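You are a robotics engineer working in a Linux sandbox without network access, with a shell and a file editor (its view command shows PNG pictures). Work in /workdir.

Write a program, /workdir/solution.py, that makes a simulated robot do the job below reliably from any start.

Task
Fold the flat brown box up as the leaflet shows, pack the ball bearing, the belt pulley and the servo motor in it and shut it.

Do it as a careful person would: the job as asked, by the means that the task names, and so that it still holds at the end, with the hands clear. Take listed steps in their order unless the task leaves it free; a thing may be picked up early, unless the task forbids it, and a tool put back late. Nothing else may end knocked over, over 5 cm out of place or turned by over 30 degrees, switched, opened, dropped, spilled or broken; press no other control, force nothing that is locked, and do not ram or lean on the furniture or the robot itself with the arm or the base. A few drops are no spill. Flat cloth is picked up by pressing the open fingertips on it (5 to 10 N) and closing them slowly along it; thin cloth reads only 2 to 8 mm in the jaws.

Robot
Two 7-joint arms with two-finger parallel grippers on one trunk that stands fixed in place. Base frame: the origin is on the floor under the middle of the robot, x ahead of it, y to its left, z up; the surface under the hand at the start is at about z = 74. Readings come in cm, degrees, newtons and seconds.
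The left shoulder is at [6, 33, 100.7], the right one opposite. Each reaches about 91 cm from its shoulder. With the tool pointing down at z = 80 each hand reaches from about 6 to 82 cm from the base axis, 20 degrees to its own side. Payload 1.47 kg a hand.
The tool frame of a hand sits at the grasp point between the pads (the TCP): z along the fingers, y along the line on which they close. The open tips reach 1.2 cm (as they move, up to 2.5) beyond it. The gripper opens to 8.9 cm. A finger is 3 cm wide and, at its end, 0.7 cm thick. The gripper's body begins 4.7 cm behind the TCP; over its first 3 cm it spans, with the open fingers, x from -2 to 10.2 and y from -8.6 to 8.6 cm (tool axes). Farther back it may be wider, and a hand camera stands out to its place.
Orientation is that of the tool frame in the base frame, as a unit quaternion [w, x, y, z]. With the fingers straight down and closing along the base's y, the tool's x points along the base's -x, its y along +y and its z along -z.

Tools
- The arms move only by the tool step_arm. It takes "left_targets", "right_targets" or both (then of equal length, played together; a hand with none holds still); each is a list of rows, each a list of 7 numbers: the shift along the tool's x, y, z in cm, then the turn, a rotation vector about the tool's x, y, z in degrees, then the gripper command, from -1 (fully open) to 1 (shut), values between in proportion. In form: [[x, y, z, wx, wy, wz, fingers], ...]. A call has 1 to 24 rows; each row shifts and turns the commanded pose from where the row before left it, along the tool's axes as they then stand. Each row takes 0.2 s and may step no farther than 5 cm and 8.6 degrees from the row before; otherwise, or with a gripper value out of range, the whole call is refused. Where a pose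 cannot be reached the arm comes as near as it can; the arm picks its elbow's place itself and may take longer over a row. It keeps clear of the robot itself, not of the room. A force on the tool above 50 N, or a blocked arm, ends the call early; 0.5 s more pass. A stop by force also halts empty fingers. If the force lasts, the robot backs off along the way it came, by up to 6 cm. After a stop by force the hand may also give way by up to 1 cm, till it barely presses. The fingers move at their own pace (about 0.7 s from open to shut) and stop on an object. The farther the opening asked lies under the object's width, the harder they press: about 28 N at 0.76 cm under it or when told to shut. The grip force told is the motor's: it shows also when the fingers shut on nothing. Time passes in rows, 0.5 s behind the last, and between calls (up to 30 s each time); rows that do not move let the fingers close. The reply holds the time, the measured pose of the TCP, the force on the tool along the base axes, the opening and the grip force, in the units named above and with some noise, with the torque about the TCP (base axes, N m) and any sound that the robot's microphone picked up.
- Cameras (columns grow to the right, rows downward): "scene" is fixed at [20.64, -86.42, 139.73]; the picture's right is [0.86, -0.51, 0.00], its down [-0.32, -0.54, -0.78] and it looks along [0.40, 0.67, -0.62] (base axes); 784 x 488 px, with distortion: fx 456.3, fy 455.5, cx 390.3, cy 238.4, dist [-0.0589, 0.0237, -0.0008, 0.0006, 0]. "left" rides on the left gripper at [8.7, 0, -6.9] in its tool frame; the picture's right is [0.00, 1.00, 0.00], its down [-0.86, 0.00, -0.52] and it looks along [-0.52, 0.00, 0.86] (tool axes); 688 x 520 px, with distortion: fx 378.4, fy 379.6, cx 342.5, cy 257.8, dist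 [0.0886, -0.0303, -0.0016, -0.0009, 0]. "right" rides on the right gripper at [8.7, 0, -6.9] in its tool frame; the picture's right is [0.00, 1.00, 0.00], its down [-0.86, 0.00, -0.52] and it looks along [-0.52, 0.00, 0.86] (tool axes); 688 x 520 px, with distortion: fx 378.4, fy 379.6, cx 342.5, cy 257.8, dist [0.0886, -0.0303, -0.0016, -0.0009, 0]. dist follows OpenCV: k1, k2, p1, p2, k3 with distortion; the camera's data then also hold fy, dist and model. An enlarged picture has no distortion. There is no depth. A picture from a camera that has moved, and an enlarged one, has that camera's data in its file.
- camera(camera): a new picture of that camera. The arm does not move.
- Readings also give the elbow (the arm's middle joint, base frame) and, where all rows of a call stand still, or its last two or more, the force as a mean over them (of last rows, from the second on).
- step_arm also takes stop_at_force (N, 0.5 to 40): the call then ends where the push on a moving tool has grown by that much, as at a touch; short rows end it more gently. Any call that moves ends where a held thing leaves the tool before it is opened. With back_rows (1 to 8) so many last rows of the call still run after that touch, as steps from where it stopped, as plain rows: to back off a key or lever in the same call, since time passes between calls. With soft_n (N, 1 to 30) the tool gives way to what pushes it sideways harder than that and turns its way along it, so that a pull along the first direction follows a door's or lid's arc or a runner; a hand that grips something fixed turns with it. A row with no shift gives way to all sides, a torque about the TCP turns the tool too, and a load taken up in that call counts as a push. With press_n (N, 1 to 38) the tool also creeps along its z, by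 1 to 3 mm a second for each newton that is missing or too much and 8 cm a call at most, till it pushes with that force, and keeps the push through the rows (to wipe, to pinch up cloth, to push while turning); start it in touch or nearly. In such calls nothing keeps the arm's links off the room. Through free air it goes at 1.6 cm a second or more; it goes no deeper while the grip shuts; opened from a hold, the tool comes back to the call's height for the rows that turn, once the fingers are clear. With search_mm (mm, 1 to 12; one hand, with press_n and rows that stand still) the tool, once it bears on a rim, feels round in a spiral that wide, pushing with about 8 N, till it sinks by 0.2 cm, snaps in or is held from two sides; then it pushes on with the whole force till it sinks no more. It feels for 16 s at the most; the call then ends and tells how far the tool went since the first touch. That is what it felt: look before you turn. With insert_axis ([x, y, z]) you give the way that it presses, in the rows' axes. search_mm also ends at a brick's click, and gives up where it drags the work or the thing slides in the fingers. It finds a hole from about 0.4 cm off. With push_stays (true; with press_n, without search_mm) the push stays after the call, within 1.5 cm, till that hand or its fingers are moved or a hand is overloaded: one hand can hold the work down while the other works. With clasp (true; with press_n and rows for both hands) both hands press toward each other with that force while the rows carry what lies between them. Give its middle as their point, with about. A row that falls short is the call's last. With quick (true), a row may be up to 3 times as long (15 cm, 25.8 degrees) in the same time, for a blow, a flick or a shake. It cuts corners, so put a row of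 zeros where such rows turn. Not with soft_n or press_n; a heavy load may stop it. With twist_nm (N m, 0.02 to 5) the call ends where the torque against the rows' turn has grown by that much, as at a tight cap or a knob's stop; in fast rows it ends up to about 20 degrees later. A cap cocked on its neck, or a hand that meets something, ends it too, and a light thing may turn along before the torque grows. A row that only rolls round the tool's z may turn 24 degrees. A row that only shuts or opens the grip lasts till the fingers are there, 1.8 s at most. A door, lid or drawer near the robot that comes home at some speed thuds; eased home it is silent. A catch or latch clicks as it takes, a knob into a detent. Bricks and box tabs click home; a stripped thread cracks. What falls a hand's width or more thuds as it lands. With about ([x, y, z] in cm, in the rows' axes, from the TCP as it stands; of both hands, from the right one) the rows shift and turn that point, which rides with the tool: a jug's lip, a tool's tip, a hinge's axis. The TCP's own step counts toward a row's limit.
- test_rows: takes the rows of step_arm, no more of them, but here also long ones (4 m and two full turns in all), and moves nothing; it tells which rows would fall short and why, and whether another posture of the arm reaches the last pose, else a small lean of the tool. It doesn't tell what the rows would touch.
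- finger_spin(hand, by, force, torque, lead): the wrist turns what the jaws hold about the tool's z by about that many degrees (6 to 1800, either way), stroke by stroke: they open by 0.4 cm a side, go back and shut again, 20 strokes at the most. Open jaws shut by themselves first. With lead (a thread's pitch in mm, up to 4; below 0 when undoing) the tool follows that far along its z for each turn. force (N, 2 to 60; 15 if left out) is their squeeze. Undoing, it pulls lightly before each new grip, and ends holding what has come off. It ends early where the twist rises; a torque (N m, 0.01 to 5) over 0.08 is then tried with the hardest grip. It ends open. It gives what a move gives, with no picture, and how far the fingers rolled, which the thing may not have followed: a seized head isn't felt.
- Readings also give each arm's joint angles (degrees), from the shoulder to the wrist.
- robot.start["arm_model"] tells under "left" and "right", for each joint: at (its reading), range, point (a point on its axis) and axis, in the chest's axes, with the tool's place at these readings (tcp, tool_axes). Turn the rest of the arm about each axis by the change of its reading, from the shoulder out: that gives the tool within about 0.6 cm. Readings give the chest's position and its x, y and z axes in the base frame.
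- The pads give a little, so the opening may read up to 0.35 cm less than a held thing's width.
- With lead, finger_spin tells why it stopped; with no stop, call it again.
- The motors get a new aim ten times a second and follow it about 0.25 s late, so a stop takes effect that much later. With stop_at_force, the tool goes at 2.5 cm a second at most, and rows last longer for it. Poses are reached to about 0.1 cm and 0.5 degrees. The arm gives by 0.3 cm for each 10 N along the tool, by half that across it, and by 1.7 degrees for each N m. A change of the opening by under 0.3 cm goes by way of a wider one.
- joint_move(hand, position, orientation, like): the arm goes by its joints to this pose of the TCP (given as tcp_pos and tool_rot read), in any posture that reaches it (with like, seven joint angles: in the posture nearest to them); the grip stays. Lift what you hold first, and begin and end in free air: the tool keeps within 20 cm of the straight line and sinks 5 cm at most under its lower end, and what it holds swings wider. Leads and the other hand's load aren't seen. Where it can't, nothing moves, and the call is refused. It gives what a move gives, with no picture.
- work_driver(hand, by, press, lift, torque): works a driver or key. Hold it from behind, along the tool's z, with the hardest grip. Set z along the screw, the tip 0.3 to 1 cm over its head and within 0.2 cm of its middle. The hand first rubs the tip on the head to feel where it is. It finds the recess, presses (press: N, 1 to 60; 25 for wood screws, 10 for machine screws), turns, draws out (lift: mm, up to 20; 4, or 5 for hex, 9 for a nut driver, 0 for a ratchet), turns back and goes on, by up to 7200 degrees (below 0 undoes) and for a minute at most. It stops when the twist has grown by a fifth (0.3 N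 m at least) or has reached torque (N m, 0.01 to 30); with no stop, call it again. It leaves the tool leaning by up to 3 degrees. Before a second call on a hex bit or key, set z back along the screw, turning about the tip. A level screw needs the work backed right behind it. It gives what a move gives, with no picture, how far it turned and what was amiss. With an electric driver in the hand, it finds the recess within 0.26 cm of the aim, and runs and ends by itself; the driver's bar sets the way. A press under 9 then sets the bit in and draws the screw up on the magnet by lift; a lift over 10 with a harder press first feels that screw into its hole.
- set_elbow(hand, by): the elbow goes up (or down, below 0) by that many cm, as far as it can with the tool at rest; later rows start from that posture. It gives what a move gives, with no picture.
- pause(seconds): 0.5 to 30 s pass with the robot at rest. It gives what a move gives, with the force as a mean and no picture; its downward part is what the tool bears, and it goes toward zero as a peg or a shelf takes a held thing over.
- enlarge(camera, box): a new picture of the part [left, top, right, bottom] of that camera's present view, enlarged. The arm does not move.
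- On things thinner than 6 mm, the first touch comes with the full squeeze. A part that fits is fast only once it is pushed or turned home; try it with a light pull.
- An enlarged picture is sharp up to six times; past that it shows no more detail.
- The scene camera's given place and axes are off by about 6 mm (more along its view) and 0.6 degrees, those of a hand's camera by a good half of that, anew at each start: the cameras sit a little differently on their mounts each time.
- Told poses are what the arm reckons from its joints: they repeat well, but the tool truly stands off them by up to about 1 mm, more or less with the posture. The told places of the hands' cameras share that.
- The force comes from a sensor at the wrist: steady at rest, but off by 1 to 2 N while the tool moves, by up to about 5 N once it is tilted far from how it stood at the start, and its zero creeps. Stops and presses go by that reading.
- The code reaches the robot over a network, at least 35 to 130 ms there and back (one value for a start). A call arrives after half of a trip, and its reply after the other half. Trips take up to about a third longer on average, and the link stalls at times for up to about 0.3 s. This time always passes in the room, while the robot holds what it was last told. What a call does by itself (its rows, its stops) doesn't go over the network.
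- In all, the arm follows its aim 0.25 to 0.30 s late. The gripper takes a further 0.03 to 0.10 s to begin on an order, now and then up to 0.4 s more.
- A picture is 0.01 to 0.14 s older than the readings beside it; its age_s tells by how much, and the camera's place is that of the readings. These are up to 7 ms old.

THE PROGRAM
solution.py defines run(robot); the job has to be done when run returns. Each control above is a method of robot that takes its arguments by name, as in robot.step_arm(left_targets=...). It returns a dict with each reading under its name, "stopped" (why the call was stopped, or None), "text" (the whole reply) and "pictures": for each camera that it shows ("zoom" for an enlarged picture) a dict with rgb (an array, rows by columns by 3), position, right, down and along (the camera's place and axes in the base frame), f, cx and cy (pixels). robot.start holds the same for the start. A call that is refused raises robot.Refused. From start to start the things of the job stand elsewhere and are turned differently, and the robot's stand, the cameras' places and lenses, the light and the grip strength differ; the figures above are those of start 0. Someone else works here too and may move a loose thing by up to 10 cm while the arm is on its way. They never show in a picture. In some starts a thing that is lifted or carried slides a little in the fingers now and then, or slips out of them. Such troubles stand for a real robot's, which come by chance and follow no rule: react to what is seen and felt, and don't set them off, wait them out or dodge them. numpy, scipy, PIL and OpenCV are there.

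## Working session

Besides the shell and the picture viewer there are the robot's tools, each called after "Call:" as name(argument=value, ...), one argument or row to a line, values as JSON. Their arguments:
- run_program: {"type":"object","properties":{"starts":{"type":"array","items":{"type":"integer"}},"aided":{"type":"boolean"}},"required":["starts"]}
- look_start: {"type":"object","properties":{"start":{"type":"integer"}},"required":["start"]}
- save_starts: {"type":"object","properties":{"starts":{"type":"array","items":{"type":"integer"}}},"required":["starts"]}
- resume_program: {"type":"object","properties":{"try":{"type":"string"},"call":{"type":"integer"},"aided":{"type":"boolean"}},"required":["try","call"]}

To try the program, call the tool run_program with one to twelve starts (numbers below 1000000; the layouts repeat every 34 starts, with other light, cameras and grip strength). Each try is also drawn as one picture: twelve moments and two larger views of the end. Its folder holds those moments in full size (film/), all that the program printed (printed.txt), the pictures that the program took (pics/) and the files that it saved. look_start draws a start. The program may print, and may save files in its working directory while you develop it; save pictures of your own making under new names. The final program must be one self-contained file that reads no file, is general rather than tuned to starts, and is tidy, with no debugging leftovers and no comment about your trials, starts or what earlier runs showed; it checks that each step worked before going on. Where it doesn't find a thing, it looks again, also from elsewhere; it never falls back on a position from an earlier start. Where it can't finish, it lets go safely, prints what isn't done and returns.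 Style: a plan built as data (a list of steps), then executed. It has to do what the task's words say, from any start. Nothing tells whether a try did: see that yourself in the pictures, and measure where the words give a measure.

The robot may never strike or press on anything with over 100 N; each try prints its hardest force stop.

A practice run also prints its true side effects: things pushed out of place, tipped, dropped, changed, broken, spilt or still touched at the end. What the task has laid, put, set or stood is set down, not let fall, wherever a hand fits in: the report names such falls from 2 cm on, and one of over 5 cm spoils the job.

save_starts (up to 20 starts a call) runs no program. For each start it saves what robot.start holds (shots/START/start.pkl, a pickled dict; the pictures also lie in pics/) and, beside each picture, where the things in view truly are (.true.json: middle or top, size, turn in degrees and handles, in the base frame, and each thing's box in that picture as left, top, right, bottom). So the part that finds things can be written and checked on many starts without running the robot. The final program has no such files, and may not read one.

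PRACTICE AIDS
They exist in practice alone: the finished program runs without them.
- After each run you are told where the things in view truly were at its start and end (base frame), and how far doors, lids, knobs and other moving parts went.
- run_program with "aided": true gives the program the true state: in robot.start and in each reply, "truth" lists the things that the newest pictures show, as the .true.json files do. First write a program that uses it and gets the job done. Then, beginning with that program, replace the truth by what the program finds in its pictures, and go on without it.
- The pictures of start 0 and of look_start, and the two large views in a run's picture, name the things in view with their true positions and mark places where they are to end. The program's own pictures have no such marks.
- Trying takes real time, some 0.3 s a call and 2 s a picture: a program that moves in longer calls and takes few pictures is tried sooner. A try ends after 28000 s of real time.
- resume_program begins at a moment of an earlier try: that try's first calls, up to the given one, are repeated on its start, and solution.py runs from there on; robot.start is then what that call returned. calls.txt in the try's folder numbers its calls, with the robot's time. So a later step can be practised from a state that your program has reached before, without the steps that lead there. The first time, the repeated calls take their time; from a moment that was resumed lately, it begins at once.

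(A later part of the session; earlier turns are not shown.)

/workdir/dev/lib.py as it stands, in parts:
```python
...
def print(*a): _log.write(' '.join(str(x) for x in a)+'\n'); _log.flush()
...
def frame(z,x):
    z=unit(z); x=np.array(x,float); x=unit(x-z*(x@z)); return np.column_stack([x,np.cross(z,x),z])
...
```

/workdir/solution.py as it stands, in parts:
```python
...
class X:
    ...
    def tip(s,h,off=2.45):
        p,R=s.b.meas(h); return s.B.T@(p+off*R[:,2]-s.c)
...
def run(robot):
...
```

View /workdir/v/a.png

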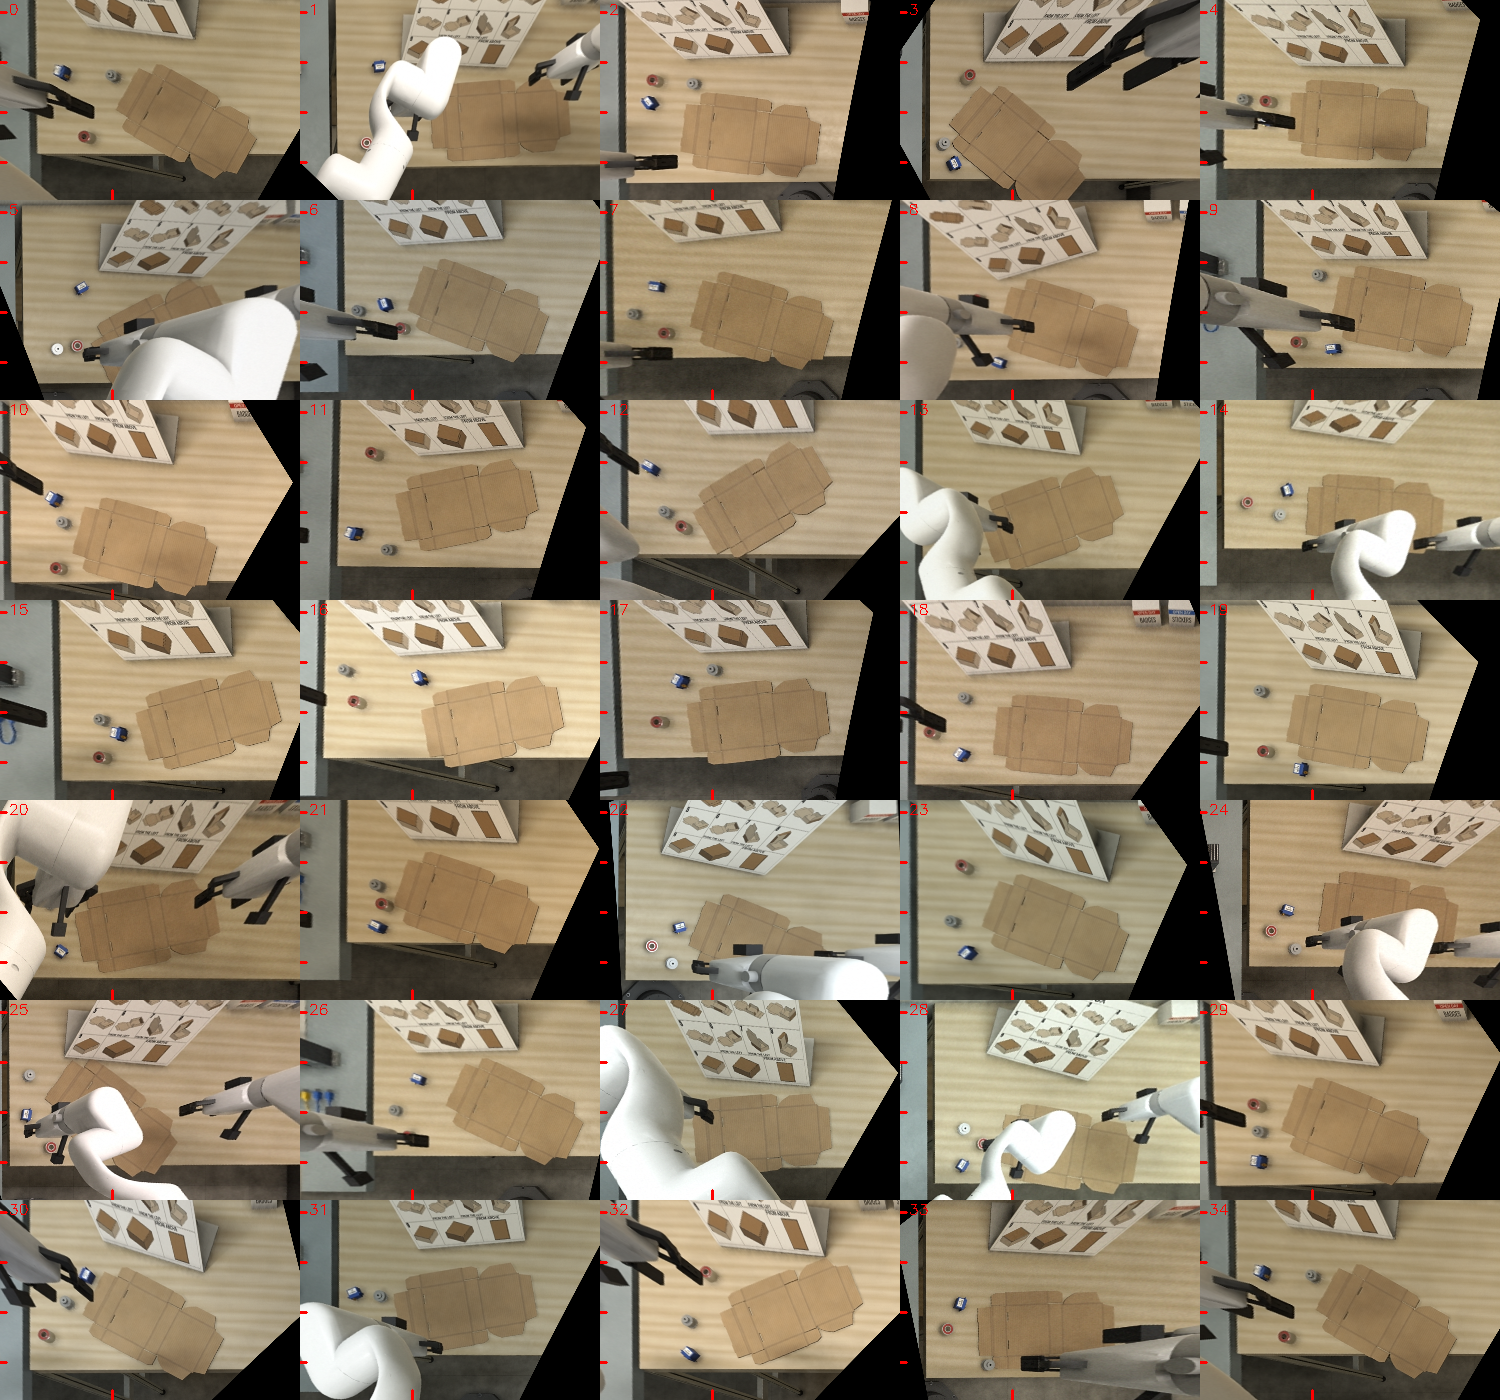

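```bash
cd /workdir; cat > dev/kin.py <<'E'
import pickle,numpy as np
from scipy.spatial.transform import Rotation as Rot
from scipy.optimize import least_squares
M=pickle.load(open('/workdir/shots/0/start.pkl','rb'))['arm_model']
def fk(h,q):
    m=M[h]; R=np.eye(3); t=np.zeros(3); pts=[]
    for i in range(7):
        p=np.array(m['point'][i]); r=Rot.from_rotvec(np.radians(q[i]-m['at'][i])*np.array(m['axis'][i])).as_matrix()
        pts.append(R@p+t+[0,0,100.7]); t=R@(p-r@p)+t; R=R@r
    return R@np.array(m['tcp'])+t+[0,0,100.7],R@np.array(m['tool_axes']).T,pts
def ik(h,p,R,q0):
    rg=np.array(M[h]['range'])
    def f(q):
        a,b,_=fk(h,q); return np.r_[a-p,30*Rot.from_matrix(b.T@R).as_rotvec(),0.002*(q-q0)]
    r=least_squares(f,np.clip(q0,rg[:,0]+1,rg[:,1]-1),bounds=(rg[:,0],rg[:,1])); return r.x,np.linalg.norm(r.fun[:6])
if __name__=='__main__':
    np.set_printoptions(precision=1,suppress=True)
    from lib import frame
    for h,p in (('left',[45,15,95]),('right',[45,-25,95]),('left',[52,-12,77]),('right',[70,-16,77])):
        q,e=ik(h,np.array(p,float),frame([0,0,-1],[1,0,0]),np.array([0,0,0,110,0,80,0.])); print(h,p,q,e,fk(h,q)[2][3])
E
cd dev; python kin.py; rm -f log.txt; cd ..; python - <<'E'
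import pickle,numpy as np
for s in range(0,34,3):
    d=pickle.load(open(f'/workdir/shots/{s}/start.pkl','rb')); print(s,d['left_joint angles'],d['right_joint angles'])
E
```

```text
left [45, 15, 95] [ 10.87  -6.65  13.46 126.99   1.79  59.49  23.33] 0.0005393648157344298 [  7.42  31.48 130.39]
right [45, -25, 95] [  4.7  -12.58   6.53 133.09   1.64  59.42  10.24] 0.0005619279517945102 [  4.66 -32.51 130.43]
left [52, -12, 77] [41.99 47.19  3.21 81.06 -3.   51.83 46.03] 0.0010080978156195573 [ 24.43  16.02 116.76]
right [70, -16, 77] [14.26 51.18  0.92 73.83 -0.88 54.99 15.33] 0.0010617670658742745 [ 31.29 -26.48 114.98]
0 [47.0, -9.8, -18.4, 117.3, -3.2, 72.0, -150.1] [86.5, -42.7, -57.2, 124.9, -34.9, 83.2, -137.6]
3 [58.7, -38.6, -32.9, 125.0, -19.8, 88.8, -147.7] [40.9, -12.6, -2.2, 113.4, -0.5, 79.1, -141.2]
6 [46.1, -11.3, -30.1, 123.2, -6.1, 66.8, -161.0] [87.8, -39.0, -54.4, 117.8, -30.8, 87.7, -138.3]
9 [28.6, 0.3, 4.7, 112.7, 0.0, 67.0, -146.7] [-57.0, -13.0, 41.1, 114.9, 8.8, 75.1, 161.2]
12 [110.2, -46.5, -81.4, 100.0, -45.8, 89.2, -146.6] [83.7, -26.1, -48.7, 115.4, -19.5, 82.9, -139.5]
15 [28.4, -1.4, 3.7, 113.6, 0.1, 67.8, -147.9] [-64.0, -42.3, 38.7, 124.1, 24.9, 91.2, 147.1]
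18 [36.1, -26.4, -16.7, 127.5, -7.4, 78.1, -157.2] [49.9, -17.1, -12.0, 115.7, -3.7, 81.1, -141.1]
21 [39.0, -15.4, -14.5, 124.3, -4.0, 70.6, -153.6] [82.3, -29.1, -48.4, 119.4, -21.7, 81.5, -138.8]
24 [31.7, -5.8, -3.0, 121.5, -0.3, 64.3, -151.1] [82.1, -30.2, -48.8, 121.8, -22.7, 80.0, -138.3]
27 [38.8, -18.0, -14.8, 119.7, -4.6, 77.8, -154.3] [86.6, -20.1, -51.7, 113.3, -15.8, 79.7, -140.5]
30 [84.3, -32.9, -60.9, 120.8, -29.1, 78.2, -145.7] [27.8, -4.9, 1.5, 119.6, 0.1, 65.3, -150.7]
33 [60.5, -33.7, -33.6, 122.7, -17.9, 86.6, -147.4] [36.5, -6.5, -7.7, 119.8, -0.9, 66.6, -150.8]
```

```bash
cd /workdir; mkdir -p src; cat > src/a_motion.py <<'E'
import numpy as np
from scipy.spatial.transform import Rotation

HANDS = ("left", "right")
JAW_SPAN = 8.9
UP = np.array([0.0, 0.0, 1.0])


class Failed(Exception):
    """A step could not be done."""


def turn(axis, degrees):
    """Rotation matrix for a turn about an axis."""
    axis = np.asarray(axis, float)
    return Rotation.from_rotvec(np.radians(degrees) * axis / np.linalg.norm(axis)).as_matrix()


def heading(degrees):
    """Level unit vector."""
    return np.array([np.cos(np.radians(degrees)), np.sin(np.radians(degrees)), 0.0])


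def down(yaw=0.0, lean=0.0, toward=0.0):
    """Tool pointing down, its camera toward `yaw`, its wrist leaning by `lean` toward `toward`."""
    return turn(heading(toward + 90), lean) @ turn(UP, yaw) @ np.diag([1.0, -1.0, -1.0])


def finger_length(opening):
    """How far the fingertips stand out beyond the TCP."""
    return np.sqrt(5.5 ** 2 - (opening / 2 - 0.85) ** 2) - 3.0


class Aim:
    """A pose of a hand, given by the point between its fingertips, and the opening of its jaws."""

    def __init__(self, tip, rot, opening=0.0):
        self.tip, self.rot, self.opening = np.asarray(tip, float), rot, opening
        self.tcp = self.tip - finger_length(opening) * rot[:, 2]

    def shifted(self, by):
        return Aim(self.tip + by, self.rot, self.opening)

    def raised(self, by):
        return self.shifted(by * UP)

    def opened(self, opening):
        return Aim(self.tip, self.rot, opening)


class Arms:
    """Moves the hands along paths of aims and keeps track of what they were last told."""

    def __init__(self, robot):
        self.robot, self.reply = robot, robot.start
        self.told, self.opening = {}, {}
        for hand in HANDS:
            self.told[hand] = self.pose(hand)
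            self.opening[hand] = self.width(hand) if self.width(hand) > 0.4 else 0.0

    def pose(self, hand):
        w, x, y, z = self.reply[hand + "_tool_rot"]
        return np.array(self.reply[hand + "_tcp_pos"], float), Rotation.from_quat([x, y, z, w]).as_matrix()

    def width(self, hand):
        return self.reply[hand + "_width"]

    def force(self, hand):
        return np.array(self.reply.get(hand + "_mean force", self.reply[hand + "_wrist_force"]), float)

    def here(self, hand):
        """Where the hand is, as an aim."""
        tcp, rot = self.pose(hand)
        return Aim(tcp + finger_length(self.opening[hand]) * rot[:, 2], rot, self.opening[hand])

    def call(self, control, **arguments):
        self.reply = getattr(self.robot, control)(**arguments)
        trace(self, control, arguments)
        return self.reply

    def move(self, paths, step=4.0, swing=8.0, free=False, **options):
        """Plays one path a hand, together. Returns why the move was stopped, or None."""
        paths = {hand: path if isinstance(path, list) else [path] for hand, path in paths.items()}
        rows = {hand: [] for hand in paths}
        poses = {hand: [self.told[hand]] for hand in paths}
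        for index in range(max(map(len, paths.values()))):
            aims = {hand: path[min(index, len(path) - 1)] for hand, path in paths.items()}
            shifts = {hand: aim.tcp - poses[hand][-1][0] for hand, aim in aims.items()}
            turns = {hand: Rotation.from_matrix(poses[hand][-1][1].T @ aim.rot) for hand, aim in aims.items()}
            count = int(np.ceil(max(max(np.linalg.norm(shifts[hand]) / step,
                                        np.degrees(turns[hand].magnitude()) / swing, 0.5) for hand in aims) - 1e-6))
            for hand, aim in aims.items():
                part = Rotation.from_rotvec(turns[hand].as_rotvec() / count)
                for _ in range(count):
                    tcp, rot = poses[hand][-1]
                    row = [*(rot.T @ shifts[hand] / count), *part.as_rotvec(degrees=True), 1 - 2 * aim.opening / JAW_SPAN]
                    rows[hand].append([float(value) for value in row])
                    poses[hand].append((tcp + shifts[hand] / count, rot @ part.as_matrix()))
        total = len(next(iter(rows.values())))
        for first in range(0, total, 24):
            last = min(first + 24, total)
            reply = self.call("step_arm", **{hand + "_targets": rows[hand][first:last] for hand in rows}, **options)
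            short = "out of reach" in reply["text"]
            for hand in rows:
                self.opening[hand] = (1 - rows[hand][last - 1][6]) * JAW_SPAN / 2
                lost = reply["stopped"] or short or "press_n" in options or (free and last == total)
                self.told[hand] = self.pose(hand) if lost else poses[hand][last]
            if reply["stopped"]:
                return reply["stopped"]
        return None

    def swing_to(self, hand, aim, like):
        """Goes through free air by the joints, into the posture nearest to `like`."""
        x, y, z, w = Rotation.from_matrix(aim.rot).as_quat()
        self.call("joint_move", hand=hand, position=[float(value) for value in aim.tcp],
                  orientation=[float(w), float(x), float(y), float(z)], like=[float(value) for value in like])
        self.told[hand] = self.pose(hand)

    def touch(self, hand, aim, force=3.0, step=0.15):
        """Creeps toward the aim. Returns where the hand met something, or None."""
        stopped = self.move({hand: aim}, step=step, stop_at_force=force)
        return self.here(hand) if stopped else None

    def press(self, hand, force):
        """Presses straight down, and goes on pressing until the hand is moved."""
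        aim = self.here(hand)
        self.told[hand] = self.pose(hand)
        self.move({hand: [aim] * 6}, press_n=force, push_stays=True, insert_axis=[float(v) for v in aim.rot.T @ -UP])

    def rise(self, hands, by):
        """Lifts the hands straight up into free air."""
        for hand in hands:
            self.told[hand] = self.pose(hand)
        self.move({hand: self.here(hand).raised(by) for hand in hands}, step=2.5, free=True)
E
cat > src/c_fold.py <<'E'

# The blank, in its own frame: x across it, y from the middle of the floor toward the front wall.
CARD = 0.3
HALF_X, HALF_Y, WALL = 10.15, 8.65, 5.32
EAR_Y = 8.33
PAD = 1.5


class Box:
    """Where the box stands."""

    def __init__(self, x, y, yaw, table):
        self.origin, self.yaw = np.array([x, y, table], float), yaw
        self.rot = turn(UP, yaw)

    def world(self, points):
        return self.origin + np.asarray(points, float) @ self.rot.T

    def local(self, points):
        return (np.asarray(points, float) - self.origin) @ self.rot

    def aim(self, point, rot, opening=0.0):
        return Aim(self.world(point), self.rot @ rot, opening)


def posture(hand, aim):
    """Joint angles with the elbow up, as a pattern for reaching the aim."""
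    side = 1 if hand == "left" else -1
    azimuth = np.degrees(np.arctan2(aim.tcp[1] - 33 * side, aim.tcp[0] - 6))
    yaw = np.degrees(np.arctan2(aim.rot[1, 0], aim.rot[0, 0]))
    return [-side * azimuth, 10, 0, 110, 0, 60, side * ((yaw - azimuth + 180) % 360 - 180)]


def swing(job, hand, aim):
    job.arms.swing_to(hand, aim, posture(hand, aim))


def park(job, hands=HANDS):
    for hand in hands:
        swing(job, hand, Aim([42, 22 if hand == "left" else -42, job.box.origin[2] + 24], down()))


def land(job, hand, point, rot):
    """Sets the shut fingers down on the card."""
    arms, aim = job.arms, job.box.aim([*point, CARD], rot)
    arms.move({hand: [aim.raised(8), aim.raised(1.0)]}, free=True)
    touched = arms.touch(hand, aim.raised(-0.9))
    if touched is None:
        raise Failed("the card isn't under the fingers")
    return touched


def hold(job, hand, point, rot, force):
    land(job, hand, point, rot)
    job.arms.press(hand, force)


def slide_blank(job):
    arms, box, goal = job.arms, job.box, job.goal
    spots = {"left": ([0, 10], down(20 - box.yaw, 25, 110 - box.yaw)), "right": ([5, -13], down(-box.yaw, 10, -90 - box.yaw))}
    for hand, (point, rot) in spots.items():
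        swing(job, hand, box.aim([*point, 12], rot))
    starts = {hand: land(job, hand, *spots[hand]) for hand in HANDS}
    paths = {hand: [starts[hand].raised(-0.4)] * 2 for hand in HANDS}
    count = int(max(np.linalg.norm(goal.origin - box.origin), abs(goal.yaw - box.yaw) / 3)) + 2
    for share in np.linspace(0, 1, count):
        x, y, z = box.origin + share * (goal.origin - box.origin)
        between = Box(x, y, box.yaw + share * (goal.yaw - box.yaw), z)
        for hand, start in starts.items():
            paths[hand].append(Aim(between.world(box.local(start.tip)), start.rot).raised(-0.4))
    arms.move(paths)
    arms.rise(HANDS, 8)


class Crease:
    """A crease that lies on the table, with the panel beyond it, as met by the narrow side of the shut fingers."""

    def __init__(self, box, hinge, outward, length, yaw):
        self.box, self.hinge, self.out, self.length = box, np.array([*hinge, 0.0]), heading(outward), length
        self.along, self.rot = heading(outward + 90), down(yaw)

    def aim(self, out, height, along=0.0):
        return self.box.aim(self.hinge + (out + PAD) * self.out + along * self.along + height * UP, self.rot)

    def out_of(self, aim):
        return (self.box.local(aim.tip) - self.hinge) @ self.out - PAD

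    def on_panel(self, angle, overlap, along=0.0):
        """The fingers against the outside of the panel, reaching `overlap` down from its edge."""
        c, s = np.cos(np.radians(angle)), np.sin(np.radians(angle))
        if angle <= 90:
            return self.aim(self.length * c + CARD / 2 * s, max(0.2, CARD / 2 * (1 - c) + self.length * s - overlap), along)
        return self.aim((self.length - overlap) * c + CARD / 2 * s, CARD / 2 * (1 - c) + (self.length - overlap) * s, along)


def lift_edge(job, hand, crease, bite, top):
    """Presses on the edge of a flat panel and carries it up by friction."""
    arms = job.arms
    outside = crease.length + 0.8
    arms.move({hand: [crease.aim(outside, 8), crease.aim(outside, 0.6)]}, free=True)
    touched = arms.touch(hand, crease.aim(outside, -0.4))
    table = touched.tip[2] - job.box.origin[2] if touched else -0.2
    arms.move({hand: [crease.aim(outside, table + 0.3), crease.aim(outside, table + 0.1)]})
    touched = arms.touch(hand, crease.aim(crease.length - 0.8, table + 0.1), force=4, step=0.1)
    if touched is None:
        raise Failed("the edge of the card isn't there")
    edge = crease.out_of(touched)
    arms.move({hand: [crease.aim(edge, table - 0.1)] * 2 + [crease.aim(edge - bite, table - 0.05)] * 2})
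    path = []
    for angle in np.linspace(0, top, 13)[1:]:
        radius = edge - np.interp(angle / top, [0.4, 1], [bite, 0.3])
        path.append(crease.aim(radius * np.cos(np.radians(angle)), table - 0.05 + radius * np.sin(np.radians(angle))))
    arms.move({hand: path + path[-1:] * 2})
    return arms.force(hand) @ job.box.rot @ crease.out > 1.5


def fold_side(job, side):
    arms, box = job.arms, job.box
    yaw = 0 if side > 0 else 180
    crease = Crease(box, [side * HALF_X, 0], yaw, WALL, yaw)
    hold(job, "left", [-1.5 if side > 0 else 1.0, 2.5], down(20, 20, 110), 22)
    swing(job, "right", crease.aim(WALL + 0.8, 10))
    if not lift_edge(job, "right", crease, 0.9, 60):
        raise Failed("the side didn't come up")
    angles = np.linspace(66, 143, 14)
    path = [crease.on_panel(a, np.interp(a, [60, 90], [0.3, 1.2]), -side * np.interp(a, [60, 120], [0, 5])) for a in angles]
    arms.move({"right": path + path[-1:]})
    back = [crease.on_panel(a, 1.2, -side * 5) for a in (130, 115, 100, 85, 65)]
    arms.move({"right": back + [back[-1].raised(7)]}, free=True)
    arms.rise(["left"], 8)


def fold_ear(job, side, end):
    """Takes an ear by its top edge and rolls it round its crease, far enough for it to spring back to square."""
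    arms, box = job.arms, job.box
    hand = "left" if end > 0 else "right"
    lean = turn([0, 1, 0], 5 * side)
    foot = np.array([side * HALF_X, end * EAR_Y, CARD / 2])

    def at(angle, opening=0.0, height=WALL - 1.7):
        roll = lean @ turn(UP, side * end * angle)
        return box.aim(foot + roll @ [0, end * 4.2, height], roll @ down(-90 * side * end), opening)

    swing(job, hand, at(0, 0, 13))
    arms.move({hand: [at(0, 4, 13), at(0, 4, 8), at(0, 4)]}, step=2.5, free=True)
    arms.move({hand: [at(0)] * 4})
    arms.move({hand: [at(angle) for angle in np.linspace(0, 160, 22)] + [at(160)] * 2})
    arms.move({hand: [at(angle) for angle in np.linspace(160, 88, 11)] + [at(88, 2)] * 3 + [at(88, 2, 12)]}, step=2.5, free=True)
    arms.move({hand: at(88, 0, 13)}, free=True)


def fold_ears(job, end):
    holder, point, rot = ("right", [0, -12], down(0, 25, -90)) if end > 0 else ("left", [0, 12], down(0, 25, 90))
    swing(job, holder, job.box.aim([*point, 12], rot))
    hold(job, holder, point, rot, 10)
    for side in (1, -1):
        fold_ear(job, side, end)
    job.arms.rise([holder], 10)
E
cat > src/z_dev.py <<'E'

np.set_printoptions(precision=2,suppress=True,linewidth=200)
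_log=open('log.txt','w'); T={}; JOB=None; N=[0]; VERB=[1]
def print(*a): _log.write(' '.join(str(x) for x in a)+'\n'); _log.flush()
def note(r):
    t=r.get('truth')
    if t:
        if isinstance(t,dict): t=t.get('things',[])
        for x in t: T[x['name'].replace('flat brown box ','')]=x
SH={'left side':'Sf','right side':'Sn','left front ear':'Eff','right front ear':'Efn','left back ear':'Ebf','right back ear':'Ebn','front wall':'FW','wall top':'WT','inner wall':'IW','back wall':'BW','lid':'LID','left lid wing':'Wf','right lid wing':'Wn','lid flap':'FL'}
_prev={}
def angles(all=False):
    o=[]
    for k,s in SH.items():
        if k in T and 'now' in T[k]:
            v=round(T[k]['now'])
            if (all and v) or abs(v-_prev.get(k,0))>=1: o.append(f'{s}={v}')
            _prev[k]=v
    return ' '.join(o)
def f1(v): return '['+' '.join(f'{x:.1f}' for x in v)+']'
def f2(v): return '['+' '.join(f'{x:.2f}' for x in v)+']'
def trace(arms,control,a):
    r=arms.reply; note(r); N[0]+=1
    if not VERB[0] and not ('out of reach' in r['text']): return
    box=JOB.box; s=f"{N[0]:3d} {'jm' if control=='joint_move' else 'press' if 'press_n' in a else 'touch' if 'stop_at_force' in a else 'mv' if control=='step_arm' else control}"
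    for h in HANDS:
        if h+'_targets' in a or a.get('hand')==h:
            tcp,rot=arms.pose(h); w=arms.width(h)
            s+=f" {h[0].upper()}{f2(box.local(tcp+finger_length(w)*rot[:,2]))}"
            F=arms.force(h)@box.rot
            if np.linalg.norm(F)>0.9: s+=f"F{f1(F)}"
            if w>0.05: s+=f" w{w:.2f}"
    if 'flat brown box' in T:
        b=T['flat brown box']; d=box.local(b['centre']); dy=(b['yaw']-box.yaw)%360-180
        k=f"{f1(d)}{dy:.0f}/{b['tilt']}"
        if k!=_prev.get('box'): s+=' box'+k
        _prev['box']=k
    s+=' '+angles()
    if r['stopped'] and 'as much' not in r['stopped']: s+=' STOP '+r['stopped'][:90]
    for l in r['text'].split('\n'):
        if 'reach' in l or 'sound' in l.lower() or 'click' in l.lower() or 'heard' in l.lower(): s+=' !'+l[:160]
    print(s)
def true_box():
    b=T['flat brown box']; return Box(b['centre'][0],b['centre'][1],(b['yaw']%360)-180,74.0)
def relocate(job): job.box=true_box()
class Job: pass
def dev(robot,steps):
    global JOB
    note(robot.start); job=JOB=Job(); job.arms=Arms(robot); job.box=true_box(); print(angles(True))
    job.goal=Box(np.clip(job.box.origin[0]-4,48,56),-16,0,74.0)
    for f,*a in steps:
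        print('==',f.__name__,*a,'t=',job.arms.reply['time'])
        try: f(job,*a)
        except Failed as e: print('FAILED',e); break
    print('END',angles(True))
E
cat > mk.sh <<'E'
#!/bin/bash
cd /workdir; cat src/[a-y]_*.py src/z_dev.py > solution.py; if [ -n "$2" ]; then cat $2 >> solution.py; fi
echo "def run(robot): dev(robot,[$1])" >> solution.py; python -c "import ast;ast.parse(open('solution.py').read())"
E
./mk.sh "(park,),(slide_blank,),(relocate,),(fold_side,1),(relocate,),(fold_side,-1),(relocate,),(fold_ears,1),(relocate,),(fold_ears,-1)"
```

```text
(no output)
```

Call:
run_program(
  starts=[4],
  aided=true,
)

```text
start 4: the program ran to its end; ended at 42 s after 20 calls; force stops 0; side effects: spares box is still touched; picture: runs/016_start4/film.png
truly, at the start (base frame, cm): flat brown box middle [57.1, -11.5, 74.1], turned 176.0 degrees; ball bearing middle [64.2, 15.6, 74.9], turned -74.0 degrees; flat brown box inside top [57.1, -11.7, 74.3], turned 176.0 degrees; belt pulley middle [65.1, 25.3, 74.9], turned 76.0 degrees; servo motor middle [56.3, 15.7, 74.9], turned 77.0 degrees; flat brown box back wall middle [56.2, -22.8, 74.1], turned to -0.0 degrees (shut 90.0, open 0.0); flat brown box right back ear middle [43.5, -21.7, 74.1], turned to 0.0 degrees (shut 90.0, open 0.0); flat brown box right side middle [44.3, -10.5, 74.1], turned to 0.0 degrees (shut 90.0, open 0.0); flat brown box lid middle [55.4, -33.6, 74.1], turned to 0.0 degrees (shut 90.0, open 0.0); flat brown box right lid wing middle [43.6, -33.0, 74.1], turned to 0.0 degrees (shut 90.0, open 0.0); flat brown box left back ear middle [69.0, -23.7, 74.1], turned to 0.0 degrees (shut 90.0, open 0.0); flat brown box front wall middle [57.9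, -0.2, 74.1], turned to -0.0 degrees (shut 90.0, open 0.0); flat brown box right front ear middle [45.2, 0.7, 74.1], turned to -0.0 degrees (shut 90.0, open 0.0); flat brown box left side middle [69.9, -12.5, 74.1], turned to 0.0 degrees (shut 90.0, open 0.0); flat brown box wall top middle [58.2, 2.8, 74.1], turned to -0.0 degrees (shut 90.0, open 0.0); flat brown box left lid wing middle [67.1, -34.8, 74.1], turned to 0.0 degrees (shut 90.0, open 0.0)
truly, at the end (base frame, cm): flat brown box middle [54.4, -15.4, 74.1], turned 176.0 degrees; ball bearing middle [64.2, 15.6, 74.9], turned -74.0 degrees; flat brown box inside top [54.4, -15.5, 74.3], turned 176.0 degrees; belt pulley middle [65.1, 25.3, 74.9], turned 76.0 degrees; servo motor middle [56.3, 15.7, 74.9], turned 77.0 degrees; flat brown box left side middle [67.2, -16.3, 74.7], turned to 12.8 degrees (shut 90.0, open 0.0); flat brown box front wall middle [55.3, -4.1, 74.2], turned to 0.2 degrees (shut 90.0, open 0.0); flat brown box wall top middle [55.5, -1.1, 74.2], turned to 0.2 degrees (shut 90.0, open 0.0); flat brown box right side middle [41.7, -14.4, 74.2], turned to 0.1 degrees (shut 90.0, open 0.0); flat brown box left front ear middle [68.0, -5.1, 74.7], turned to 0.0 degrees (shut 90.0, open 0.0); flat brown box left back ear middle [66.3, -27.5, 74.7], turned to 0.0 degrees (shut 90.0, open 0.0); flat brown box right front ear middle [42.5, -3.2, 74.2], turned to 0.1 degrees (shut 90.0, open 0.0); flat brown box inner wall middle [55.7, 1.8, 74.2], turned to 0.1 degrees (shut 90.0, open 0.0); flat brown box back wall middle [53.6, -26.7, 74.1], turned to 0.0 degrees (shut 90.0, open 0.0); flat brown box right back ear middle [40.9, -25.7, 74.2], turned to 0.1 degrees (shut 90.0, open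 0.0); box leaflet middle [88.2, -16.7, 87.3], turned -91.0 degrees
truly, parts that move: flat brown box back wall turns from 90 (shut) to 0 (open) degrees: -0 at the start, -0 to -0 on the way, 0 at the end; flat brown box right back ear turns from 90 (shut) to 0 (open) degrees: 0 at the start, 0 to 0.1 on the way, 0.1 at the end; flat brown box right side turns from 90 (shut) to 0 (open) degrees: 0 at the start, 0 to 0.1 on the way, 0.1 at the end; flat brown box lid turns from 90 (shut) to 0 (open) degrees: 0 at the start, 0 to 0 on the way, -0 at the end; flat brown box right lid wing turns from 90 (shut) to 0 (open) degrees: 0 at the start, 0 to 0 on the way, 0 at the end; flat brown box left back ear turns from 90 (shut) to 0 (open) degrees: 0 at the start, 0 to 0 on the way, 0 at the end; flat brown box front wall turns from 90 (shut) to 0 (open) degrees: -0 at the start, -0 to 0.2 on the way, 0.2 at the end; flat brown box right front ear turns from 90 (shut) to 0 (open) degrees: -0 at the start, -0 to 0.1 on the way, 0.1 at the end
```

```bash
cd /workdir; ./lg
```

```text
/workdir/runs/016_start4/

== park t= 0.0
  1 jm L[-17.38 32.38 25.29] w8.88 box[0.0 0.0 0.1]0/0 
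  2 jm R[-12.97 -31.51 25.27] w8.88 
== slide_blank t= 7.7
  3 jm L[-0.23 10.46 13.16]F[-1.2 -0.3 -0.1] w8.88 
  4 jm R[4.97 -13.14 13.16] w8.88 
  5 mv L[-0.01 10.00 1.30]F[-1.5 -0.7 -0.3] 
  6 touch L[0.04 10.05 0.56]F[-1.4 -0.6 0.1] box[0.0 0.0 0.2]0/0 
  7 mv R[5.13 -13.01 1.39] 
  8 touch R[5.11 -13.00 0.34]F[0.2 0.0 1.1] 
  9 mv L[-4.12 5.32 0.50]F[0.4 1.0 5.0] R[2.35 -17.25 0.31]F[1.2 2.1 6.4] box[-2.3 -3.7 0.2]0/0 
 10 mv L[-4.32 5.28 8.16]F[-1.1 -0.4 -0.1] R[2.30 -17.35 7.95] box[-2.4 -3.8 0.2]0/0 
== relocate t= 22.7
== fold_side 1 t= 22.7
 11 mv L[-1.56 2.51 1.27]F[-1.2 -0.5 -0.3] box[0.0 0.0 0.2]0/0 
 12 touch L[-1.48 2.51 0.49]F[-1.1 -0.7 0.6] box[0.0 0.0 0.1]0/0 
 13 press L[-1.25 2.31 0.39]F[-6.2 3.7 16.2] box[0.2 -0.1 0.1]0/0 
 14 jm R[17.73 -0.02 10.02] box[0.2 -0.2 0.1]0/0 
 15 mv R[17.76 0.01 0.60] 
 16 touch R[17.77 0.06 -0.01] 
 17 mv R[17.81 -0.00 0.07] 
 18 touch R[17.18 -0.03 0.16]F[1.5 -0.3 0.2] 
 19 mv R[16.99 -0.22 0.26]F[14.3 -0.1 0.0] box[0.1 -0.3 0.1]0/0 Sf=2
 20 mv R[14.28 0.04 4.40] box[0.0 -0.3 0.1]0/0 Sf=13
FAILED the side didn't come up
END Sf=13
```

```bash
cd /workdir; cat > dev/x.py <<'E'
def fric(job):
    arms=job.arms; VERB[0]=0
    swing(job,'left',job.box.aim([0,0,12],down(0)))
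    sg=1
    for name,rot in (('vert',down(0)),('x10',down(0,10,90)),('x25',down(0,25,90)),('y10',down(90,10,90)),('y20',down(90,20,90)),('y-20',down(-90,20,90))):
        for depth in (0.35,1.0):
            relocate(job); s=land(job,'left',[0,-2],rot)
            arms.move({'left':[s.raised(-depth)]*3})
            for d in ([-3,0,0],[0,3,0],[3,0,0],[0,-3,0]):
                b0=np.array(T['flat brown box']['centre']); h0=arms.here('left').tip
                s=s.shifted(np.array(d,float))
                arms.move({'left':s.raised(-depth)},step=0.6)
                print(name,depth,d,'hand',f1(arms.here('left').tip-h0),'box',f1(T['flat brown box']['centre']-b0),'F',f1(arms.force('left')))
            arms.rise(['left'],6)
E
./mk.sh "(park,),(fric,)" dev/x.py
```

```text
(no output)
```

Call:
run_program(
  starts=[27],
  aided=true,
)

```text
start 27: the program ran to its end; ended at 160 s after 87 calls; force stops 0; side effects: none; picture: runs/017_start27/film.png
truly, at the start (base frame, cm): flat brown box middle [51.0, -12.5, 74.1], turned -176.0 degrees; ball bearing middle [63.2, 18.8, 74.9], turned 99.0 degrees; flat brown box inside top [51.0, -12.6, 74.3], turned -176.0 degrees; belt pulley middle [65.4, 27.9, 74.9], turned -109.0 degrees; servo motor middle [44.2, 19.4, 74.9], turned -26.0 degrees; flat brown box right side middle [38.2, -13.5, 74.1], turned to -0.0 degrees (shut 90.0, open 0.0); flat brown box right back ear middle [39.1, -24.7, 74.1], turned to 0.0 degrees (shut 90.0, open 0.0); flat brown box back wall middle [51.9, -23.8, 74.1], turned to -0.0 degrees (shut 90.0, open 0.0); flat brown box right front ear middle [37.4, -2.2, 74.1], turned to -0.0 degrees (shut 90.0, open 0.0); flat brown box front wall middle [50.1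, -1.2, 74.1], turned to -0.0 degrees (shut 90.0, open 0.0); flat brown box inner wall middle [49.7, 4.7, 74.1], turned to -0.0 degrees (shut 90.0, open 0.0); flat brown box wall top middle [49.9, 1.8, 74.1], turned to -0.0 degrees (shut 90.0, open 0.0); flat brown box left side middle [63.8, -11.5, 74.1], turned to 0.0 degrees (shut 90.0, open 0.0); flat brown box right lid wing middle [41.0, -35.8, 74.1], turned to 0.0 degrees (shut 90.0, open 0.0); flat brown box lid middle [52.7, -34.5, 74.1], turned to 0.0 degrees (shut 90.0, open 0.0); flat brown box left back ear middle [64.6, -22.7, 74.1], turned to 0.0 degrees (shut 90.0, open 0.0)
truly, at the end (base frame, cm): flat brown box middle [56.1, -17.1, 74.1], turned -180.0 degrees; ball bearing middle [63.2, 18.8, 74.9], turned 99.0 degrees; flat brown box inside top [56.1, -17.3, 74.3], turned -180.0 degrees; belt pulley middle [65.4, 27.9, 74.9], turned -109.0 degrees; servo motor middle [44.2, 19.4, 74.9], turned -26.0 degrees; flat brown box back wall middle [56.2, -28.4, 74.1], turned to 0.0 degrees (shut 90.0, open 0.0); flat brown box front wall middle [56.1, -5.8, 74.2], turned to 0.0 degrees (shut 90.0, open 0.0); flat brown box right side middle [43.3, -17.2, 74.2], turned to 0.3 degrees (shut 90.0, open 0.0); flat brown box left side middle [69.0, -17.0, 74.2], turned to 0.2 degrees (shut 90.0, open 0.0); flat brown box wall top middle [56.0, -2.8, 74.2], turned to 0.0 degrees (shut 90.0, open 0.0); flat brown box right back ear middle [43.4, -28.5, 74.2], turned to 0.2 degrees (shut 90.0, open 0.0); flat brown box left back ear middle [69.0, -28.2, 74.2], turned to 0.2 degrees (shut 90.0, open 0.0); flat brown box right front ear middle [43.3, -6.0, 74.2], turned to -0.0 degrees (shut 90.0, open 0.0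); flat brown box left front ear middle [68.9, -5.7, 74.2], turned to 0.0 degrees (shut 90.0, open 0.0); flat brown box inner wall middle [56.0, 0.2, 74.2], turned to 0.0 degrees (shut 90.0, open 0.0); flat brown box lid middle [56.3, -39.2, 74.1], turned to -0.0 degrees (shut 90.0, open 0.0)
truly, parts that move: flat brown box right side turns from 90 (shut) to 0 (open) degrees: -0 at the start, -0 to 0.3 on the way, 0.3 at the end; flat brown box right back ear turns from 90 (shut) to 0 (open) degrees: 0 at the start, 0 to 0.2 on the way, 0.2 at the end; flat brown box back wall turns from 90 (shut) to 0 (open) degrees: -0 at the start, -0 to -0 on the way, 0 at the end; flat brown box right front ear turns from 90 (shut) to 0 (open) degrees: -0 at the start, -0 to -0 on the way, -0 at the end; flat brown box front wall turns from 90 (shut) to 0 (open) degrees: -0 at the start, -0 to 0.1 on the way, 0 at the end; flat brown box inner wall turns from 90 (shut) to 0 (open) degrees: -0 at the start, -0 to -0 on the way, 0 at the end; flat brown box wall top turns from 90 (shut) to 0 (open) degrees: -0 at the start, -0 to -0 on the way, 0 at the end; flat brown box left side turns from 90 (shut) to 0 (open) degrees: 0 at the start, 0 to 0.2 on the way, 0.2 at the end
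```

```bash
cd /workdir; ./lg
```

```text
/workdir/runs/017_start27/

== park t= 0.0
  1 jm L[-6.53 35.05 25.26] w8.89 box[0.0 0.0 0.1]0/0 
  2 jm R[-11.09 -28.84 25.21] w8.89 
== fric t= 7.5
vert 0.35 [-3, 0, 0] hand [-2.9 0.1 0.0] box [-1.6 -0.1 0.0] F [2.3 0.2 6.1]
vert 0.35 [0, 3, 0] hand [-0.3 2.6 0.0] box [0.0 1.5 0.0] F [0.1 -2.7 5.1]
vert 0.35 [3, 0, 0] hand [3.0 0.3 -0.0] box [1.7 0.0 0.0] F [-3.9 0.2 9.0]
vert 0.35 [0, -3, 0] hand [0.3 -2.8 0.0] box [0.3 -1.7 0.0] F [-0.2 3.3 9.5]
vert 1.0 [-3, 0, 0] hand [-2.6 0.1 -0.0] box [-1.7 0.0 0.0] F [4.2 0.7 11.1]
vert 1.0 [0, 3, 0] hand [-0.5 2.5 0.0] box [-0.3 1.3 0.0] F [-1.3 -4.3 11.2]
vert 1.0 [3, 0, 0] hand [2.8 0.2 0.0] box [2.0 0.0 0.0] F [-5.9 -0.7 13.7]
vert 1.0 [0, -3, 0] hand [0.5 -2.4 0.0] box [0.3 -1.6 0.0] F [-0.8 5.5 13.7]
x10 0.35 [-3, 0, 0] hand [-2.8 0.1 -0.0] box [-1.6 -0.1 0.0] F [2.1 0.1 5.1]
x10 0.35 [0, 3, 0] hand [-0.4 2.6 0.0] box [-0.1 1.5 0.0] F [0.0 -2.5 6.2]
x10 0.35 [3, 0, 0] hand [3.0 0.2 -0.0] box [2.0 -0.1 0.0] F [-3.1 -0.4 8.7]
x10 0.35 [0, -3, 0] hand [0.4 -2.6 -0.0] box [0.3 -1.8 0.0] F [1.1 3.1 7.8]
x10 1.0 [-3, 0, 0] hand [-2.4 0.0 0.0] box [-1.6 -0.1 0.0] F [4.4 0.6 10.7]
x10 1.0 [0, 3, 0] hand [-0.7 2.5 0.0] box [-0.4 1.6 0.0] F [-0.1 -4.3 9.6]
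x10 1.0 [3, 0, 0] hand [2.8 0.2 0.0] box [2.0 -0.1 0.0] F [-6.7 2.5 16.8]
x10 1.0 [0, -3, 0] hand [0.7 -2.4 -0.0] box [0.5 -1.8 0.0] F [0.3 5.1 13.0]
x25 0.35 [-3, 0, 0] hand [-2.9 0.1 -0.0] box [-1.7 -0.1 0.0] F [2.8 0.6 5.2]
x25 0.35 [0, 3, 0] hand [-0.3 2.7 0.0] box [-0.1 1.6 0.0] F [0.9 -2.1 5.9]
x25 0.35 [3, 0, 0] hand [3.0 0.2 -0.0] box [2.1 -0.1 0.0] F [-0.9 0.1 7.0]
x25 0.35 [0, -3, 0] hand [0.2 -2.7 -0.0] box [0.3 -1.9 0.0] F [0.8 3.2 8.5]
x25 1.0 [-3, 0, 0] hand [-2.5 0.1 0.1] box [-1.7 0.0 0.0] F [5.4 1.1 11.0]
x25 1.0 [0, 3, 0] hand [-0.6 2.4 -0.0] box [-0.4 1.7 0.0] F [0.0 -3.8 10.3]
x25 1.0 [3, 0, 0] hand [2.8 0.3 -0.0] box [2.2 0.0 0.0] F [-4.2 1.0 13.6]
x25 1.0 [0, -3, 0] hand [0.5 -2.5 0.0] box [0.5 -2.2 0.0] F [0.6 5.2 12.6]
y10 0.35 [-3, 0, 0] hand [-2.8 0.1 -0.0] box [-1.6 0.0 0.0] F [2.6 -0.3 5.7]
y10 0.35 [0, 3, 0] hand [-0.4 2.7 0.0] box [-0.1 1.5 0.0] F [0.8 -3.1 5.8]
y10 0.35 [3, 0, 0] hand [2.9 0.2 -0.0] box [1.8 0.0 0.0] F [-4.0 0.1 8.9]
y10 0.35 [0, -3, 0] hand [0.4 -2.7 -0.0] box [0.3 -1.7 0.0] F [0.9 3.1 8.2]
y10 1.0 [-3, 0, 0] hand [-2.5 0.0 0.0] box [-1.5 -0.1 0.0] F [5.5 0.5 12.2]
y10 1.0 [0, 3, 0] hand [-0.5 2.4 0.0] box [-0.2 1.4 0.0] F [0.2 -4.7 8.9]
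y10 1.0 [3, 0, 0] hand [2.7 0.2 -0.0] box [1.8 0.0 0.0] F [-5.9 0.6 13.7]
y10 1.0 [0, -3, 0] hand [0.7 -2.5 0.0] box [0.5 -1.7 0.0] F [0.1 4.6 12.1]
y20 0.35 [-3, 0, 0] hand [-2.8 0.1 -0.0] box [-1.5 -0.1 0.0] F [2.0 1.3 8.2]
y20 0.35 [0, 3, 0] hand [-0.3 2.7 -0.0] box [-0.1 1.5 0.0] F [-0.4 -1.5 6.1]
y20 0.35 [3, 0, 0] hand [3.0 0.2 0.0] box [1.8 -0.1 0.0] F [-1.8 -0.1 6.0]
y20 0.35 [0, -3, 0] hand [0.4 -2.8 -0.0] box [0.3 -1.8 0.0] F [0.9 3.7 8.9]
y20 1.0 [-3, 0, 0] hand [-2.4 0.1 0.0] box [-1.5 0.0 0.0] F [4.7 0.3 10.4]
y20 1.0 [0, 3, 0] hand [-0.6 2.4 0.0] box [-0.3 1.4 0.0] F [1.0 -4.3 10.4]
y20 1.0 [3, 0, 0] hand [2.7 0.2 -0.0] box [1.8 -0.1 0.0] F [-5.3 -0.1 13.0]
y20 1.0 [0, -3, 0] hand [0.6 -2.4 -0.0] box [0.4 -1.7 0.0] F [0.0 4.9 12.4]
 84 mv L[-0.04 -1.44 6.91]F[0.9 -0.1 0.9]  !left hand out of reach, approached as far as the arm can: row 10 (row 10: joint 7 at its end (1 is at the shoulder); short by 0.1 cm and 3.0 degrees)
 85 mv L[0.03 -2.08 6.21]F[1.0 -0.3 0.5]  !left hand out of reach, approached as far as the arm can: row 1 (row 1: joint 7 at its end (1 is at the shoulder); short by 2.7 cm and 0.0 degrees)
FAILED the card isn't under the fingers
END 
```

```bash
cd /workdir; cat > dev/x.py <<'E'
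def fric(job):
    arms=job.arms; box=job.box
    hold(job,'left',[0,2.5],down(20,20,110),28)
    for name,rot,w,off in (('narrow',down(180),0,-1.5),('inner',down(-90,5,180),6,3.0)):
        relocate(job); box=job.box; print(name)
        A=lambda x,y,z: box.aim([x+off,y,z+(0.26 if w else 0)],rot,w)
        swing(job,'right',A(-16.3,0,10))
        arms.move({'right':[A(-16.3,0,8),A(-16.3,0,8),A(-16.3,0,0.6)]},free=True)
        t=arms.touch('right',A(-16.3,0,-0.4)); z=box.local(t.tip)[2]-(0.26 if w else 0)+0.15
        arms.move({'right':[A(-16.3,0,z+0.2),A(-16.3,0,z)]})
        t=arms.touch('right',A(-14.6,0,z),4,0.1); x=box.local(t.tip)[0]-off
        arms.move({'right':[A(x+0.3,0,z+0.08)]*4})
        for y in (1,2,3,2,1,0,-1): arms.move({'right':A(x+0.3,y,z+0.08)},step=0.2)
        arms.move({'right':[A(x-1,-1,z+0.1),A(x-1,-1,10)]},free=True)
    arms.rise(['left'],8)
E
./mk.sh "(park,),(fric,)" dev/x.py
```

```text
(no output)
```

Call:
run_program(
  starts=[27],
  aided=true,
)

```text
start 27: the program crashed; ended at 21 s after 8 calls; force stops 0; side effects: spares box is still touched; picture: runs/018_start27/film.png
truly, at the start (base frame, cm): flat brown box middle [51.0, -12.5, 74.1], turned -176.0 degrees; ball bearing middle [63.2, 18.8, 74.9], turned 99.0 degrees; flat brown box inside top [51.0, -12.6, 74.3], turned -176.0 degrees; belt pulley middle [65.4, 27.9, 74.9], turned -109.0 degrees; servo motor middle [44.2, 19.4, 74.9], turned -26.0 degrees; flat brown box right side middle [38.2, -13.5, 74.1], turned to -0.0 degrees (shut 90.0, open 0.0); flat brown box right back ear middle [39.1, -24.7, 74.1], turned to 0.0 degrees (shut 90.0, open 0.0); flat brown box back wall middle [51.9, -23.8, 74.1], turned to -0.0 degrees (shut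 90.0, open 0.0); flat brown box right front ear middle [37.4, -2.2, 74.1], turned to -0.0 degrees (shut 90.0, open 0.0); flat brown box front wall middle [50.1, -1.2, 74.1], turned to -0.0 degrees (shut 90.0, open 0.0); flat brown box inner wall middle [49.7, 4.7, 74.1], turned to -0.0 degrees (shut 90.0, open 0.0); flat brown box wall top middle [49.9, 1.8, 74.1], turned to -0.0 degrees (shut 90.0, open 0.0); flat brown box left side middle [63.8, -11.5, 74.1], turned to 0.0 degrees (shut 90.0, open 0.0); flat brown box right lid wing middle [41.0, -35.8, 74.1], turned to 0.0 degrees (shut 90.0, open 0.0); flat brown box lid middle [52.7, -34.5, 74.1], turned to 0.0 degrees (shut 90.0, open 0.0); flat brown box left back ear middle [64.6, -22.7, 74.1], turned to 0.0 degrees (shut 90.0, open 0.0)
truly, at the end (base frame, cm): flat brown box middle [51.2, -12.7, 74.1], turned -176.0 degrees; ball bearing middle [63.2, 18.8, 74.9], turned 99.0 degrees; flat brown box inside top [51.3, -12.9, 74.3], turned -176.0 degrees; belt pulley middle [65.4, 27.9, 74.9], turned -109.0 degrees; servo motor middle [44.2, 19.4, 74.9], turned -26.0 degrees; flat brown box right side middle [38.5, -13.7, 74.2], turned to 0.0 degrees (shut 90.0, open 0.0); flat brown box front wall middle [50.4, -1.4, 74.2], turned to 0.0 degrees (shut 90.0, open 0.0); flat brown box wall top middle [50.1, 1.6, 74.2], turned to -0.0 degrees (shut 90.0, open 0.0); flat brown box right front ear middle [37.6, -2.5, 74.2], turned to 0.0 degrees (shut 90.0, open 0.0); flat brown box right back ear middle [39.3, -24.9, 74.2], turned to 0.0 degrees (shut 90.0, open 0.0); flat brown box left side middle [64.0, -11.7, 74.1], turned to 0.0 degrees (shut 90.0, open 0.0); flat brown box inner wall middle [49.9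, 4.5, 74.2], turned to -0.0 degrees (shut 90.0, open 0.0); flat brown box back wall middle [52.1, -24.0, 74.1], turned to 0.0 degrees (shut 90.0, open 0.0); flat brown box left front ear middle [63.1, -0.5, 74.2], turned to 0.0 degrees (shut 90.0, open 0.0); flat brown box left back ear middle [64.9, -22.9, 74.2], turned to 0.1 degrees (shut 90.0, open 0.0); flat brown box right lid wing middle [41.2, -36.0, 74.2], turned to 0.0 degrees (shut 90.0, open 0.0)
truly, parts that move: flat brown box right side turns from 90 (shut) to 0 (open) degrees: -0 at the start, -0 to -0 on the way, 0 at the end; flat brown box right back ear turns from 90 (shut) to 0 (open) degrees: 0 at the start, 0 to 0 on the way, 0 at the end; flat brown box back wall turns from 90 (shut) to 0 (open) degrees: -0 at the start, -0 to -0 on the way, 0 at the end; flat brown box right front ear turns from 90 (shut) to 0 (open) degrees: -0 at the start, -0 to -0 on the way, 0 at the end; flat brown box front wall turns from 90 (shut) to 0 (open) degrees: -0 at the start, -0 to -0 on the way, 0 at the end; flat brown box inner wall turns from 90 (shut) to 0 (open) degrees: -0 at the start, -0 to -0 on the way, -0 at the end; flat brown box wall top turns from 90 (shut) to 0 (open) degrees: -0 at the start, -0 to -0 on the way, -0 at the end; flat brown box left side turns from 90 (shut) to 0 (open) degrees: 0 at the start, 0 to 0 on the way, 0 at the end
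Traceback (most recent call last):
  File "solution.py", line 363, in run
    def run(robot): dev(robot,[(park,),(fric,)])
                    ~~~^^^^^^^^^^^^^^^^^^^^^^^^^
  File "solution.py", line 345, in dev
    try: f(job,*a)
         ~^^^^^^^^
  File "solution.py", line 356, in fric
    t=arms.touch('right',A(-16.3,0,-0.4)); z=box.local(t.tip)[2]-(0.26 if w else 0)+0.15
                                                       ^^^^^
AttributeError: 'NoneType' object has no attribute 'tip'
```

```bash
cd /workdir; ./lg
```

```text
/workdir/runs/018_start27/

== park t= 0.0
  1 jm L[-6.60 35.04 25.29] w8.89 box[0.0 0.0 0.1]0/0 
  2 jm R[-11.09 -28.84 25.24] w8.89 
== fric t= 7.5
  3 mv L[0.08 2.53 1.29]F[0.6 -0.3 0.9] 
  4 touch L[0.12 2.52 0.41]F[1.1 -0.2 1.3] 
  5 press L[0.29 2.30 0.25]F[-4.6 6.0 21.2] box[0.2 -0.2 0.1]0/0 
narrow
  6 jm R[-17.84 0.02 11.28] w8.89 box[0.0 0.0 0.1]0/0 
  7 mv R[-17.81 -0.07 0.63] 
  8 touch R[-17.80 0.02 -0.44] 
```

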